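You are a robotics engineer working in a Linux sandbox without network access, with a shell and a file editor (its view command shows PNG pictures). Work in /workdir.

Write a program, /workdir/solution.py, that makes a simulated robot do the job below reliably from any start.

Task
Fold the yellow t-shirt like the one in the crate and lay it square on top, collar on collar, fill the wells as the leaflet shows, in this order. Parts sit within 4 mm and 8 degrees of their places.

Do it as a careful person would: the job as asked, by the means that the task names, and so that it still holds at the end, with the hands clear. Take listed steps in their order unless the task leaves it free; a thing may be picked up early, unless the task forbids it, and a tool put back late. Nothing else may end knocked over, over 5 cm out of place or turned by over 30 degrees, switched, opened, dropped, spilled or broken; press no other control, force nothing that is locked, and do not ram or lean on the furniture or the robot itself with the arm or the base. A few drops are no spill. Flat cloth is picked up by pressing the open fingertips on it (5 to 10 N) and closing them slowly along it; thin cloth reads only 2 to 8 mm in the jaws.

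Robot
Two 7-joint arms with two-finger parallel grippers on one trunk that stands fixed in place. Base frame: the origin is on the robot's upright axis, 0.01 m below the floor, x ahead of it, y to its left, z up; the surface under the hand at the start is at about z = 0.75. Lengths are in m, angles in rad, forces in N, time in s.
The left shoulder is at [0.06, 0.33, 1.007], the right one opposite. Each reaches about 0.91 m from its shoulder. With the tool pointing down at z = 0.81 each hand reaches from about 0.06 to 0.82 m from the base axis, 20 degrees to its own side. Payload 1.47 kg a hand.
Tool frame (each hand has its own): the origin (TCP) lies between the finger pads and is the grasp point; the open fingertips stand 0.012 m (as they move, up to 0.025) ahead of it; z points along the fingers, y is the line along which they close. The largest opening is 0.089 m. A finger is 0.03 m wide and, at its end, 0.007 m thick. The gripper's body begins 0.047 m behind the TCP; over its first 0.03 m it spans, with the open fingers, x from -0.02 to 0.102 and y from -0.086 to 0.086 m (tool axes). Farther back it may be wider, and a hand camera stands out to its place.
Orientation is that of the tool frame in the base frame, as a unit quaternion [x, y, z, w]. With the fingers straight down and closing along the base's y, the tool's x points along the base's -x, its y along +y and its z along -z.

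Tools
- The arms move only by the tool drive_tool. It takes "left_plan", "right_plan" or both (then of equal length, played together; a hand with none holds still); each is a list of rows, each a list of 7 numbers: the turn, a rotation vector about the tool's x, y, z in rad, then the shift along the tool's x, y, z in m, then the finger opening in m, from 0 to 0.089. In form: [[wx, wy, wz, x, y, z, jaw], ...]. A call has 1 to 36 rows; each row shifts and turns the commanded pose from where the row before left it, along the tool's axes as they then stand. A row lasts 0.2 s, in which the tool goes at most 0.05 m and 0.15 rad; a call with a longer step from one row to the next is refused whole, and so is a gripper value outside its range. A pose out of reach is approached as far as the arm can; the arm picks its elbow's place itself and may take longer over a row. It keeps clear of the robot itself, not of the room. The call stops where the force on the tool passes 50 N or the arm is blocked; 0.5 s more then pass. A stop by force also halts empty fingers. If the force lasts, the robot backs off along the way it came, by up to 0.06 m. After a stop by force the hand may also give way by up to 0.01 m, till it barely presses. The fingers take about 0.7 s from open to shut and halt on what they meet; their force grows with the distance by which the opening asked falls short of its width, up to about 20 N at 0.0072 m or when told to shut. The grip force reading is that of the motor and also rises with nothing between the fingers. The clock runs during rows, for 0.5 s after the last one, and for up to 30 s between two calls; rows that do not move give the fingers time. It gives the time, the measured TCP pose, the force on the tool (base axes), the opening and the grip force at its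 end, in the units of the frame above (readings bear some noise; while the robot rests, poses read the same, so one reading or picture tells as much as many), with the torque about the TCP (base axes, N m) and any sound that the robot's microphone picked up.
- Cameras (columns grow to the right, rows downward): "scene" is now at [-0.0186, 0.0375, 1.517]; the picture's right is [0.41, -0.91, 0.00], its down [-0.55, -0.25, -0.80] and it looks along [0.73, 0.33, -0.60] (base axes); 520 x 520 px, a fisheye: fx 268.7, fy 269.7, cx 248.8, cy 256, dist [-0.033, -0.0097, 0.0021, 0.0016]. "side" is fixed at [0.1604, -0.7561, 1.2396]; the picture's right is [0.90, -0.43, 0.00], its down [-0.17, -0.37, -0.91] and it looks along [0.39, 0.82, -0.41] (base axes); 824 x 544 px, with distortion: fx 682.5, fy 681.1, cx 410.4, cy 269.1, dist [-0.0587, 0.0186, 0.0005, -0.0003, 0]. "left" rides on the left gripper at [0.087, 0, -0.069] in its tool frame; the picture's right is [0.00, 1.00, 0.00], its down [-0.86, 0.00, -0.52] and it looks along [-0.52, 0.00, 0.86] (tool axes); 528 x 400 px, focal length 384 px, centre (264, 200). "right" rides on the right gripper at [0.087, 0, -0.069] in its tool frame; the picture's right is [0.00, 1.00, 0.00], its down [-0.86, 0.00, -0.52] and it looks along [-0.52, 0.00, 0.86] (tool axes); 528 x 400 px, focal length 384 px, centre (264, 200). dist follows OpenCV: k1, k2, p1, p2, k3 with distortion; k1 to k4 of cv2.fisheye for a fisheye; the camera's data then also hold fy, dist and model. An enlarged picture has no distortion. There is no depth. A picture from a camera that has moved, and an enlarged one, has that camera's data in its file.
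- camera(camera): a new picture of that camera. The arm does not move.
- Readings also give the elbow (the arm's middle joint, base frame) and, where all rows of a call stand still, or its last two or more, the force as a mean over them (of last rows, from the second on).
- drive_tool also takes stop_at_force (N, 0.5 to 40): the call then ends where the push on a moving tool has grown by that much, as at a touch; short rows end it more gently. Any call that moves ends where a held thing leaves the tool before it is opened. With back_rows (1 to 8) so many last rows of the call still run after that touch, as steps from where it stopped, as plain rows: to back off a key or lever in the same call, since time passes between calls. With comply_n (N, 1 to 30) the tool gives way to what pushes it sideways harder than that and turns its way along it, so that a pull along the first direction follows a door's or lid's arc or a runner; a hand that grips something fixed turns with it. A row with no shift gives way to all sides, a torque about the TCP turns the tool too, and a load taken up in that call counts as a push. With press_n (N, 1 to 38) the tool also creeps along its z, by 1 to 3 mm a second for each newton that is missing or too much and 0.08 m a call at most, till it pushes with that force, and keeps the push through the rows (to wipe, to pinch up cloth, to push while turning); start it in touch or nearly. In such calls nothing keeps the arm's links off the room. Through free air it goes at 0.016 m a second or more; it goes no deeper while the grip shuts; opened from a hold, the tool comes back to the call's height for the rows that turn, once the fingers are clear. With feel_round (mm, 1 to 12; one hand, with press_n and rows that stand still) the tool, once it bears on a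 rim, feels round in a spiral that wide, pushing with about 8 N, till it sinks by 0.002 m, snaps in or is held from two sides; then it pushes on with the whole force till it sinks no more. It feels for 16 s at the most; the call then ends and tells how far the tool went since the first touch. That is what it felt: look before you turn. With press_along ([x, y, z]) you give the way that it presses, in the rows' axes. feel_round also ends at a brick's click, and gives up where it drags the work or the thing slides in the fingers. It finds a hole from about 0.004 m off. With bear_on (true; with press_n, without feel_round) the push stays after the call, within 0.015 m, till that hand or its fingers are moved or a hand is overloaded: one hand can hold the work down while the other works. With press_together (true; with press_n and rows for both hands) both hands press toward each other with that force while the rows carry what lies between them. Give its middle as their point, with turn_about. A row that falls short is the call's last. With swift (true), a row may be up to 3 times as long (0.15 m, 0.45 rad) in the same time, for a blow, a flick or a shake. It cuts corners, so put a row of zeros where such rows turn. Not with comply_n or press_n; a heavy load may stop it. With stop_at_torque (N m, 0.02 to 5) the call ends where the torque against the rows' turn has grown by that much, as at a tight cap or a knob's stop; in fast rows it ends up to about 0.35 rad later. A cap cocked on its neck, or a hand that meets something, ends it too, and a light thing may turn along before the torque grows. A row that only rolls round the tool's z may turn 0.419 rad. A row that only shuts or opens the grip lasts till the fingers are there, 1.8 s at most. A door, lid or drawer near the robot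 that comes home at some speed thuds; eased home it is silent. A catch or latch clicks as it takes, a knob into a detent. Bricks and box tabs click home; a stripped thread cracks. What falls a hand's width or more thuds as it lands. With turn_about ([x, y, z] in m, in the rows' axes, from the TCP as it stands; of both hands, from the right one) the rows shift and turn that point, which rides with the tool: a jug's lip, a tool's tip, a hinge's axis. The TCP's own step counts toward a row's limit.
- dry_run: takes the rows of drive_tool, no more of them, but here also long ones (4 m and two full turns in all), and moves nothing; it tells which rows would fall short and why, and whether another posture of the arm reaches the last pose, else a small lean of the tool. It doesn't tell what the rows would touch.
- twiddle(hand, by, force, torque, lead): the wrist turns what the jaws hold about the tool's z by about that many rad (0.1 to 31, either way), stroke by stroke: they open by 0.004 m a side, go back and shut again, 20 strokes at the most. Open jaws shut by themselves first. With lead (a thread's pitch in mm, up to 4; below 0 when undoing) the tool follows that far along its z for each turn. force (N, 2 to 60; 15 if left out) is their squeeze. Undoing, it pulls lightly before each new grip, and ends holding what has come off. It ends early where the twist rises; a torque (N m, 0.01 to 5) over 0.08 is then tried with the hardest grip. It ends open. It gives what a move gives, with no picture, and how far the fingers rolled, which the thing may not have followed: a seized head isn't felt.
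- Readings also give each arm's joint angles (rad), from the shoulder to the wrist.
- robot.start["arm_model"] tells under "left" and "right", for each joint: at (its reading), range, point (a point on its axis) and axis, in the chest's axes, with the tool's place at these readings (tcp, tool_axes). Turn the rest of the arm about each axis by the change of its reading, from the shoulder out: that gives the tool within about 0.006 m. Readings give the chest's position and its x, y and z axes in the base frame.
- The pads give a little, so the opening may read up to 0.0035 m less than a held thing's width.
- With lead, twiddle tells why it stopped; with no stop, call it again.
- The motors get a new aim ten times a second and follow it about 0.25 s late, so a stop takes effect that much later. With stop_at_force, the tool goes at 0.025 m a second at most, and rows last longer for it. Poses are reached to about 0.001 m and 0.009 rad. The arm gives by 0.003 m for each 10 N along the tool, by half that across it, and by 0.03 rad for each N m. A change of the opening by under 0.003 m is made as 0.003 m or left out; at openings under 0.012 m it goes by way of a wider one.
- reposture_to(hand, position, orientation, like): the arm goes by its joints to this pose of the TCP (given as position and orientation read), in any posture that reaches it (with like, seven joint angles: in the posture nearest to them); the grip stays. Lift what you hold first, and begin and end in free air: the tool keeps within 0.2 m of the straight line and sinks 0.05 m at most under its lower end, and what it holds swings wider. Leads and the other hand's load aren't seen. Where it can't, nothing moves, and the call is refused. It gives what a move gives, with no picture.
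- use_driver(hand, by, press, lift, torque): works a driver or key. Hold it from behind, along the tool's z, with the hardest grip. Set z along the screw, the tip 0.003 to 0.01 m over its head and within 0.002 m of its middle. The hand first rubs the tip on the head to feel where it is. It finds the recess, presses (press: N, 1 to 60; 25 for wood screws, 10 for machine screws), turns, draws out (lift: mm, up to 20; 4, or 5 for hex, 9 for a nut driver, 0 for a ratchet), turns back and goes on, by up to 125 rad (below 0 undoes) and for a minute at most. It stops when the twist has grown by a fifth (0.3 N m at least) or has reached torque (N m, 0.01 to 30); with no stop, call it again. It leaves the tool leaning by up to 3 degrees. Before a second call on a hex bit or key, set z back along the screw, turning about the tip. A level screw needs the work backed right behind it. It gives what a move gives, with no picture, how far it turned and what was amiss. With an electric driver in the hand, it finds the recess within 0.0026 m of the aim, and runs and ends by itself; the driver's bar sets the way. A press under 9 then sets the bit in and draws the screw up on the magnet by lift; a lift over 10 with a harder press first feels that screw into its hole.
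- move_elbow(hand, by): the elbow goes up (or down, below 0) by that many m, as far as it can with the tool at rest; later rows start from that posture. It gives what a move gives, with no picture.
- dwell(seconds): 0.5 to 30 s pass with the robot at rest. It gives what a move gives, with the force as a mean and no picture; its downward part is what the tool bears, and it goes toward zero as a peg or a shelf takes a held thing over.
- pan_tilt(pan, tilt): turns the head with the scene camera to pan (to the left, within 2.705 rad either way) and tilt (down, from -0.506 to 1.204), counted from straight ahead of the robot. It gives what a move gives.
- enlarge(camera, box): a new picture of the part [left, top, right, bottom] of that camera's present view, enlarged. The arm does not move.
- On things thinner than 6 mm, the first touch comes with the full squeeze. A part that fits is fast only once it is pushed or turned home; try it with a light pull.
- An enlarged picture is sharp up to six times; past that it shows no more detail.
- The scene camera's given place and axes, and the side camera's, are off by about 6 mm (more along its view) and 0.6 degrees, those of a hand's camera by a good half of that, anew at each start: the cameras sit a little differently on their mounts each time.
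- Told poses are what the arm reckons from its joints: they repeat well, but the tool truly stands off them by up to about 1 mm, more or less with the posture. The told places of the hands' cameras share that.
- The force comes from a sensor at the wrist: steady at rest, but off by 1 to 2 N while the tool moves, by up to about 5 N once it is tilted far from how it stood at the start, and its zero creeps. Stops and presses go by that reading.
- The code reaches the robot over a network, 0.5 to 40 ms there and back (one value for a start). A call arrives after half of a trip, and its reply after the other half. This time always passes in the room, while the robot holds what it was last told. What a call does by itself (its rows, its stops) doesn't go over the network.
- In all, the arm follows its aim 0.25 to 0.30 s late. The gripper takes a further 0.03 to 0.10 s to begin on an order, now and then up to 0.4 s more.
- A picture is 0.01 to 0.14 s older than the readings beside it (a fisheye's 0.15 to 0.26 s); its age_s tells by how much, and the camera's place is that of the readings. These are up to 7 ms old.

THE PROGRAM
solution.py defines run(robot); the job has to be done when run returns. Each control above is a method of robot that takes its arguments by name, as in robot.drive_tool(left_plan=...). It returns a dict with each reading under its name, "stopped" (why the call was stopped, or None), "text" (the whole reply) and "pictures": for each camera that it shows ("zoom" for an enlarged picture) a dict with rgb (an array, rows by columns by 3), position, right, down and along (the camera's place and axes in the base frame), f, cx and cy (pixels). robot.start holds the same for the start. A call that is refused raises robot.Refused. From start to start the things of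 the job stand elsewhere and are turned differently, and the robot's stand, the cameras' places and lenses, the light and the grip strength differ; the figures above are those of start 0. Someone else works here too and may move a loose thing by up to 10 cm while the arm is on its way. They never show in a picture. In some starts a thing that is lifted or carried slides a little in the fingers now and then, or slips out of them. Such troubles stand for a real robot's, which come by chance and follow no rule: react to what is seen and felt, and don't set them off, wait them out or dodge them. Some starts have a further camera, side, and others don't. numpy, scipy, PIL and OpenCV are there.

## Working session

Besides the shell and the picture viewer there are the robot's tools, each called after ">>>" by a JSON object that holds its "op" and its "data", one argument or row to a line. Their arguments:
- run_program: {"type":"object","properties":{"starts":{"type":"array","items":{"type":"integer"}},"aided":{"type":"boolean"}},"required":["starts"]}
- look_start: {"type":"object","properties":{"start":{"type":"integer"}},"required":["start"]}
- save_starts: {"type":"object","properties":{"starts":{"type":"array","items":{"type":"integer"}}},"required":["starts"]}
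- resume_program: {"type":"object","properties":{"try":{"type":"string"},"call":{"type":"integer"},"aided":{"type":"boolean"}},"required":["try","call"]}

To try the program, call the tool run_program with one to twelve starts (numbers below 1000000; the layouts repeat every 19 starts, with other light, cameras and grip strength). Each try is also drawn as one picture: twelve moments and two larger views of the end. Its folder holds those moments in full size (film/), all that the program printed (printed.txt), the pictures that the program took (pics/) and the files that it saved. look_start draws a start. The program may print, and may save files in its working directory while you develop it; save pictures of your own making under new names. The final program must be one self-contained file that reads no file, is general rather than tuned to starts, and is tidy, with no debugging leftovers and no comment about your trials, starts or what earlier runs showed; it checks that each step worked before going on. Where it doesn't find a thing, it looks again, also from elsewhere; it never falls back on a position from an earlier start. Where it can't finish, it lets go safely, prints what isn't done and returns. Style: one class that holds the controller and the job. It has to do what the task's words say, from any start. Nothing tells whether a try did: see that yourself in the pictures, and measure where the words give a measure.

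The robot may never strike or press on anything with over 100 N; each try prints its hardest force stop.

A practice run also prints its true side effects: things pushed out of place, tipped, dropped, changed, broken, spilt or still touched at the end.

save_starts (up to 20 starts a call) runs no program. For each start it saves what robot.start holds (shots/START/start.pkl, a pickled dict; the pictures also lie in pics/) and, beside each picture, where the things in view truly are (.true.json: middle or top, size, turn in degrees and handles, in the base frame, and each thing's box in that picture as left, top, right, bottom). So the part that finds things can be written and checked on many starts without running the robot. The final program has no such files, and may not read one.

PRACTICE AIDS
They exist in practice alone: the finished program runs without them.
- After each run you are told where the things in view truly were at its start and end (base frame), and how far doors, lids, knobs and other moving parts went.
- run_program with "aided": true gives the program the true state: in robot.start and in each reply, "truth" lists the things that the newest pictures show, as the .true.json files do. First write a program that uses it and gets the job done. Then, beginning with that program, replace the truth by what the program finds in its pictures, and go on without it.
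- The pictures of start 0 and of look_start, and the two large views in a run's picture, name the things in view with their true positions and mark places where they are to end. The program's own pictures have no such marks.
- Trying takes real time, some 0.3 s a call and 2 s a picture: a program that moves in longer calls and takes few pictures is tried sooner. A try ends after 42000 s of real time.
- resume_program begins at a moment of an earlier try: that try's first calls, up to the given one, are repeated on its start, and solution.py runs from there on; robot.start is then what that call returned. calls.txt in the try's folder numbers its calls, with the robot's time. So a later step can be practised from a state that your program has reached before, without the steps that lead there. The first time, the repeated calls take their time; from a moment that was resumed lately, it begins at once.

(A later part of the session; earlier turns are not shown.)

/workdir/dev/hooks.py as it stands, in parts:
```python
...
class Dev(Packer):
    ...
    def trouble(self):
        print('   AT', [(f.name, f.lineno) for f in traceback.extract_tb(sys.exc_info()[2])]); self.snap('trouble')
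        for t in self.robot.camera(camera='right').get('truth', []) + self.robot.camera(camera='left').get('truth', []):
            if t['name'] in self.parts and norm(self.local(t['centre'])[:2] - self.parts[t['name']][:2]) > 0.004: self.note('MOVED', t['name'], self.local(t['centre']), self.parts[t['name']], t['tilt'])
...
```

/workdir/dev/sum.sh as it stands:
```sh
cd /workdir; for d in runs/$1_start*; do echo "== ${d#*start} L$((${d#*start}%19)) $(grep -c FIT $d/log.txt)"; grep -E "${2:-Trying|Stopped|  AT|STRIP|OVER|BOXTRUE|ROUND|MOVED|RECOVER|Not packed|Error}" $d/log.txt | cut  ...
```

```bash
cd /workdir && bash dev/sum.sh 051 "Trying|Stopped|  AT|STRIP|OVER|ROUND|Not packed|Error|BRUSHED" | grep -v RECOVER; grep -h SHORT -A2 runs/051*/log.txt | cut -c1-500 | head -12;  python dev/stage.py '051_*' 3 && echo ok; tail -n 14 runs/051_start2011/log.txt | cut -c1-200
```

```text
== 2000 L5 3
[165] ROUND fan
[292] BRUSHED [0.     0.0002 0.0039] 0.005
[449] STRIP 0.468 0.186
[577] OVER [-0.001  -0.0025 -0.011   0.0015] 0.0015 [-0.02   0.006]
Trying again: stopped in row 9 (right hand): the held thing left the tool; the commanded pose is now the measured one
   AT [('persist', 1605), ('fill_wells', 1674), ('move_part', 932), ('carry', 799), ('go', 289), ('move', 279)]
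== 2006 L11 3
[182] ROUND fan
[302] BRUSHED [-0.0007  0.0011  0.0101] 0.0074
[452] STRIP 0.4666 0.1873
[548] OVER [-0.003  -0.0045 -0.009   0.0075] 0.0015 [-0.024  0.   ]
== 2011 L16 6
[160] ROUND fan
[278] BRUSHED [-0.0161  0.009   0.0545] 0.0175
[296] ROUND cuffs
[385] BRUSHED [-0.0002  0.0003  0.0046] 0.0075
Trying again: the shirt is out of reach
   AT [('persist', 1605), ('pack_shirt', 1650), ('fold_sides', 1465), ('fold_over', 1421), ('level_way', 1194)]
   AT [('work', 1727), ('work', 1684), ('persist', 1605), ('pack_shirt', 1650), ('fold_sides', 1465), ('fold_over', 1421), ('level_way', 1194)]
Stopped: the shirt is out of reach
Not packed: shirt, coffee tin, honey jar, nut tin, soap carton
== 2012 L17 3
[251] ROUND fan
[380] BRUSHED [-0.0029 -0.0008 -0.0072] 0.0081
[531] STRIP 0.466 0.19
[618] OVER [-0.003  -0.0005 -0.005  -0.0005] 0.0016 [-0.024  0.002]
== 2013 L18 3
[233] ROUND fan
[356] BRUSHED [ 0.0001  0.0006 -0.0012] 0.0067
[494] STRIP 0.4705 0.1933
[652] OVER [-0.005  -0.0005 -0.005   0.0075] 0.0015 [-0.026 -0.006]
== 2015 L1 3
[260] ROUND fan
[390] BRUSHED [0.0002 0.002  0.0118] 0.0056
[545] STRIP 0.4635 0.1909
[697] OVER [ 0.003   0.0055 -0.001  -0.0045] 0.0015 [-0.024 -0.004]
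Trying again: the left arm falls short
   AT [('persist', 1605), ('fill_wells', 1674), ('move_part', 932), ('carry', 799), ('go', 289), ('move', 285)]
   AT [('persist', 1601), ('withdraw', 1593), ('park', 360), ('glide', 343), ('move', 285)]
== 2017 L3 5
[196] ROUND fan
[323] BRUSHED [-0.     -0.0024 -0.0156] 0.0151
[340] ROUND cuffs
[437] BRUSHED [-0.0083  0.0002  0.0155] 0.004
[579] STRIP 0.4659 0.1918
[704] OVER [-0.007  -0.0005 -0.007   0.0075] 0.0016 [-0.028  0.004]
== 2018 L4 5
Trying again: the honey jar is not in the fingers
   AT [('persist', 1605), ('make_room', 1642), ('move_part', 931), ('pick', 770), ('grasp', 780)]
[453] ROUND fan
[607] BRUSHED [-0.0109  0.0152  0.0476] 0.0064
[760] STRIP 0.4681 0.1877
Trying again: the right arm falls short
   AT [('persist', 1605), ('pack_shirt', 1653), ('lay_on_pile', 1553), ('pinch_abreast', 1490), ('pinch', 1223), ('touch', 1202), ('go', 289), ('move', 285)]
   AT [('work', 1727), ('work', 1684), ('persist', 1601), ('withdraw', 1585), ('park', 360), ('glide', 343), ('move', 285)]
Stopped: the left arm falls short
Not packed: shirt, coffee tin, honey jar, nut tin, soap carton
== 2033 L0 3
[154] ROUND fan
[282] BRUSHED [-0.0002 -0.0006 -0.0003] 0.0115
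[439] STRIP 0.4733 0.1891
[614] OVER [-0.001  -0.0045 -0.011   0.0135] 0.0016 [-0.028 -0.014]
Trying again: the coffee tin is not in the fingers
   AT [('persist', 1605), ('fill_wells', 1674), ('move_part', 931), ('pick', 770), ('grasp', 780)]
== 2035 L2 3
[158] ROUND fan
[285] BRUSHED [-0.0004 -0.0014  0.003 ] 0.007
[438] STRIP 0.464 0.196
[601] OVER [-0.007   0.0095 -0.005   0.0015] 0.0016 [-0.028  0.002]
== 5052 L17 5
[340] ROUND fan
Trying again: stopped in row 1 (left hand): the arm was blocked (arm near the other arm); the commanded pose is now the measured one
   AT [('persist', 1605), ('pack_shirt', 1650), ('unfold', 1415), ('observe', 1720), ('observe', 1027), ('look', 429), ('travel', 334), ('park', 360), ('glide', 343), ('move', 279)]
[541] BRUSHED [-0.0003  0.001   0.0018] 0.004
   AT [('work', 1727), ('work', 1684), ('persist', 1605), ('pack_shirt', 1650), ('fold_sides', 1465), ('fold_over', 1422), ('pinch', 1229)]
Stopped: the fingers have missed the cloth
Not packed: shirt, coffee tin, honey jar, nut tin, soap carton
== 6074 L13 5
[264] ROUND fan
[332] ROUND fan
[397] ROUND cuffs
[504] BRUSHED [-0.0252  0.0167  0.1692] 0.0128
[629] STRIP 0.468 0.1876
[787] OVER [-0.001  -0.0085 -0.011   0.0135] 0.0016 [-0.032 -0.008]
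[954] SHORT left [ 0.3845 -0.3126  0.1071] [ 0.3303 -0.4551  0.0718] [0.562, 1.375, 0.122, 0.375, -0.325, 1.162, 0.744] time: 953.7
left_position: [0.732, -0.0686, 0.8095]
left_orientation: [0.988, 0.038, 0.15, -0.004]
--
[960] SHORT left [ 0.329  -0.4528  0.17  ] [ 0.329  -0.4529  0.1172] [0.618, 1.25, -0.136, 0.482, -0.058, 1.169, 0.681] time: 959.7
left_position: [0.7305, -0.0665, 0.8549]
left_orientation: [0.988, 0.038, 0.151, -0.003]
--
[947] SHORT right [ 0.0983 -0.1771  0.0025] [ 0.0969 -0.1774  0.0619] [0.661, 1.215, 0.578, 0.796, -0.939, 1.197, 1.482] time: 946.7
left_position: [0.4623, 0.2954, 0.7599]
left_orientation: [0.326, 0.945, -0.001, -0.002]
--
ok
[392] bear left 0.0011 [-1.9401  0.31    5.4   ]
[403] TRUE obs 32min [[457, 484, 9], [452, 150, 6], [83, 93, 16], [82, 563, 8], [-8, 303, 1]] 0.94 top 0.0223
[403] FIT [0.4622 0.3124 0.0128] 0.0061 0.0196
[403] EDGE 1 0 -0.3628 0.2642
Trying again: the shirt is out of reach
   AT [('persist', 1605), ('pack_shirt', 1650), ('fold_sides', 1465), ('fold_over', 1421), ('level_way', 1194)]
[403] TRUE trouble 32min [[457, 484, 9], [452, 150, 6], [83, 93, 16], [82, 563, 8], [-8, 303, 1]] 0.94 top 0.0223
[438] TRUE obs 32min [[457, 484, 9], [452, 150, 6], [83, 93, 16], [82, 563, 8], [-8, 303, 1]] 0.94 top 0.0223
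[438] FIT [0.4622 0.3112 0.0025] 0.0062 0.0224
[438] EDGE 1 0 -0.3656 0.2617
   AT [('work', 1727), ('work', 1684), ('persist', 1605), ('pack_shirt', 1650), ('fold_sides', 1465), ('fold_over', 1421), ('level_way', 1194)]
[438] TRUE trouble 32min [[457, 484, 9], [452, 150, 6], [83, 93, 16], [82, 563, 8], [-8, 303, 1]] 0.94 top 0.0223
Stopped: the shirt is out of reach
Not packed: shirt, coffee tin, honey jar, nut tin, soap carton
```

View /workdir/tmp/a.png

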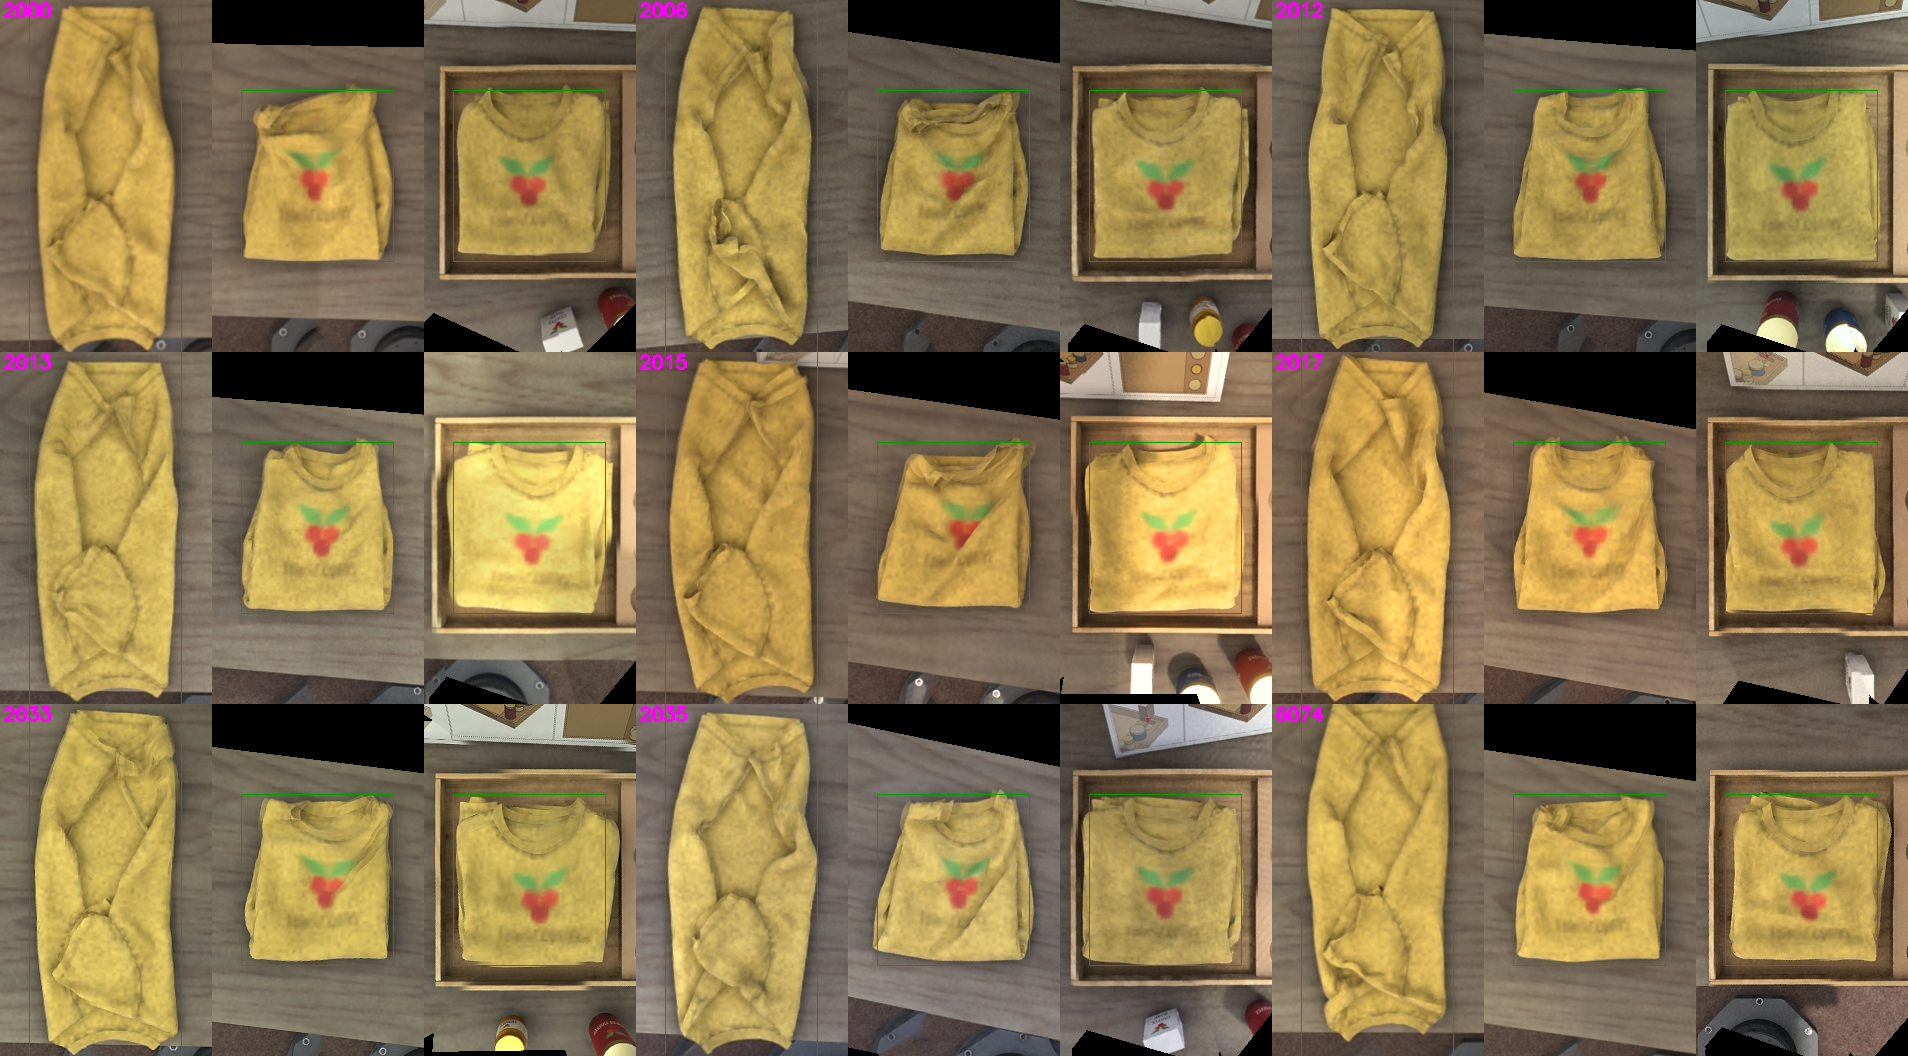

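```bash
cd /workdir; grep -E "PLAN|HEM|PACKET|touch|bear|SHORT" runs/051_start2018/log.txt | tail -n 12 | cut -c1-200; grep PLAN runs/051_start2018/log.txt; echo; grep -vE "TRUE|top |lead" runs/051_start5052/log.txt | tail -n 42 | cut -c1-170; echo; grep -B4 SHORT runs/051_start2015/log.txt | head -5 | cut -c1-200; python - <<'E'
import cv2,glob,numpy as np
F=sorted(glob.glob('runs/051_start2018/c*trouble.png'))[1:]+sorted(glob.glob('runs/051_start5052/c*trouble.png'))
cv2.imwrite('tmp/a.png',np.hstack([cv2.resize(cv2.imread(f)[100:450,80:440],None,fx=1.3,fy=1.3) for f in F]))
E
```

```text
[818] touch left [ 0.0018 -0.0003  0.0075] 2.0
[820] bear left -0.0009 [0.0266 1.9208 6.2   ]
[840] touch left [ 0.0005 -0.0004  0.006 ] 2.1
[842] touch right [ 0.     -0.      0.0057] 1.9
[848] HEM [ 0.2508 -0.0747  0.0407] -0.14 0.0501
[867] PACKET [ 0.1783 -0.0818  0.23  ] [0.2325 0.2058] 0.9224
[930] PACKET [ 0.1779 -0.0816  0.24  ] [0.2324 0.2061] 0.9221
[943] touch left [ 0.0003 -0.0006  0.0112] 1.9
[947] SHORT right [ 0.0983 -0.1771  0.0025] [ 0.0969 -0.1774  0.0619] [0.661, 1.215, 0.578, 0.796, -0.939, 1.197, 1.482] time: 946.7
   AT [('persist', 1605), ('pack_shirt', 1653), ('lay_on_pile', 1553), ('pinch_abreast', 1490), ('pinch', 1223), ('touch', 1202), ('go', 289), ('move', 285)]
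[952] SHORT left [ 0.0649 -0.0346  0.17  ] [ 0.0649 -0.0346  0.0319] [2.239, -0.351, -2.215, 2.466, -0.569, 0.534, 2.976] time: 951.5
[956] SHORT left [ 0.0649 -0.0346  0.17  ] [ 0.0649 -0.0346  0.0319] [2.239, -0.351, -2.215, 2.466, -0.569, 0.534, 2.976] time: 955.9
[86] PLAN -0.25 -0.2 -0.25 0.0611 -0.0789 2.0436

[390] print 11.2673
Trying again: stopped in row 1 (left hand): the arm was blocked (arm near the other arm); the commanded pose is now the measured one
   AT [('persist', 1605), ('pack_shirt', 1650), ('unfold', 1415), ('observe', 1720), ('observe', 1027), ('look', 429), ('travel', 334), ('park', 360), ('glide', 343), ('m
[466] FIT [ 0.3383  0.0051 -0.6377] 0.0052 0.0637
[473] touch left [ 0.0002 -0.0008  0.0033] 1.4
[477] bear left 0.001 [-1.7808  1.6214  5.8   ]
[486] FIT [ 0.442  -0.0125 -0.2766] 0.0075 0.0805
[491] touch left [ 0.001  -0.0004  0.0044] 2.1
[495] bear left 0.0005 [1.4171 2.0005 6.1   ]
[504] FIT [ 0.363  -0.0165 -0.0337] 0.0039 0.022
[514] touch right [ 0.0003 -0.0001  0.0028] 1.3
[515] bear right 0.0013 [-0.5229 -0.7593  5.4   ]
[522] pin 5.4
[526] pin 6.6
[541] BRUSHED [-0.0003  0.001   0.0018] 0.004
[548] touch left [0.0003 0.     0.003 ] 1.7
[550] bear left 0.0009 [-2.3293  0.1554  6.    ]
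[560] FIT [0.4666 0.0344 0.0384] 0.005 0.0236
[560] EDGE 1 0 -0.3646 0.2658
[566] touch left [-0.0004  0.0008  0.0031] -0.2
[568] pinch {'left': ([0.429, 0.2], [-0.08, -0.0], 0.0032)}
[580] EDGE 1 1 -0.3286 0.2587
[584] touch left [0.0014 0.0003 0.0033] 0.9
[585] pinch {'left': ([0.152, 0.262], [0.04, -0.0], 0.0036)}
[598] EDGE 1 2 -0.1244 0.1023
[603] touch left [ 0.0002 -0.0006  0.0054] 2.1
[604] pinch {'left': ([0.338, 0.132], [0.04, -0.0], 0.0041)}
[615] EDGE 1 3 -0.2046 0.0933
[615] EDGE -1 0 -0.3527 0.2709
[621] touch left [-0.      0.0002  0.0359] -0.2
[623] pinch {'left': ([0.449, -0.108], [0.21, -0.0], 0.0)}
[628] touch left [ 0.0016 -0.0011  0.0311] 0.2
[628] pinch {'left': ([0.449, -0.108], [0.21, -0.0], 0.0)}
[633] touch left [ 0.0003 -0.0004  0.0247] -0.1
[635] pinch {'left': ([0.449, -0.108], [0.21, -0.0], 0.0)}
   AT [('work', 1727), ('work', 1684), ('persist', 1605), ('pack_shirt', 1650), ('fold_sides', 1465), ('fold_over', 1422), ('pinch', 1229)]
Stopped: the fingers have missed the cloth
[659] slid [ 0.2865 -0.4348  0.0223] False [[2.7, -2.9, 0.8]]
[682] slid [ 0.2833 -0.3676  0.0183] False [[3.2, -2.6, 1.4]]
[705] slid [ 0.2793 -0.3026  0.0074] False [[2.1, -2.7, 0.4]]
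[725] slid [ 0.2807 -0.239  -0.0011] False [[2.7, -2.7, 2.5]]
Not packed: shirt, coffee tin, honey jar, nut tin, soap carton

[924] well soap carton [0.0001 0.0002 0.    ] 0.7959
[938] top soap carton 0.704
[944] top soap carton 0.77
[949] grip soap carton left [ 0.2955 -0.     -0.9553] 0.028 18.2
[954] SHORT left [ 0.3845 -0.3126  0.1071] [ 0.3303 -0.4551  0.0718] [0.562, 1.375, 0.122, 0.375, -0.325, 1.162, 0.744] time: 953.7
```

View /workdir/tmp/a.png

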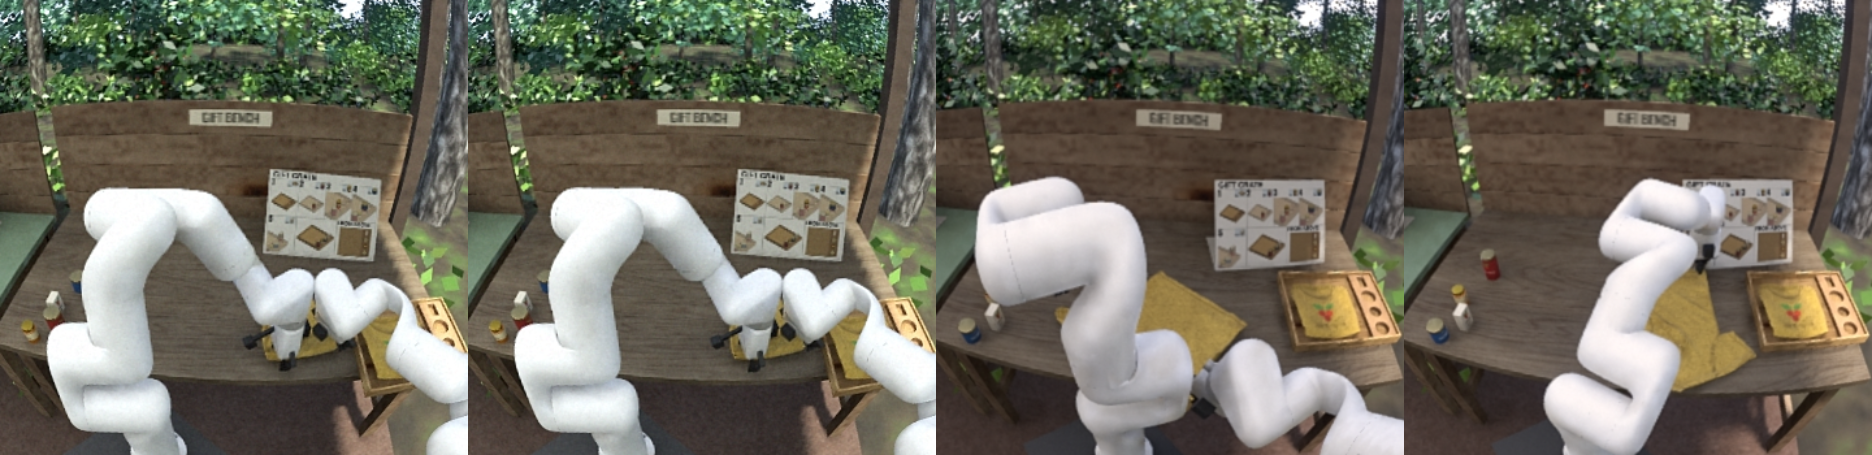

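```bash
cd /workdir && ls && ls src dev && wc -l src/* && cat mk.sh
```

```text
dev
mk.sh
pics
runs
shots
solution.py
src
start0
tmp
dev:
__pycache__
base.py
cam.py
cm.py
d1.py
d2.py
d3.py
d4.py
d5.py
d6.py
d7.py
d8.py
d9.py
drops.py
e1.py
e10.py
e11.py
e12.py
e13.py
e2.py
e3.py
e4.py
e5.py
e6.py
e7.py
e8.py
e9.py
ed.py
end.py
fan.py
fin.py
geo.py
half.py
hm.py
hooks.py
keys.py
lay.py
lib2.py
lib3.py
map.sh
mont.py
off.py
ol.py
pairs.py
pick.py
plan.py
raw.py
rounds.py
seq.py
show.py
sol.py
stage.py
stands.py
stock.py
strip.py
sum.sh
sun.py
sun2.py
tail.py
trio.py
truth.py
w.sh

src:
00_head.py
05_util.py
06_shapes.py
10_motion.py
20_see.py
22_cal.py
24_fit.py
30_parts.py
40_clothsee.py
45_cloth.py
60_job.py
   42 src/00_head.py
   78 src/05_util.py
   24 src/06_shapes.py
  294 src/10_motion.py
   95 src/20_see.py
   45 src/22_cal.py
  126 src/24_fit.py
  303 src/30_parts.py
  175 src/40_clothsee.py
  394 src/45_cloth.py
  119 src/60_job.py
 1695 total
cd /workdir; cat src/[0-9]*.py > dev/sol.py; cat dev/sol.py "$@" > solution.py; python3 -c "import solution"
```

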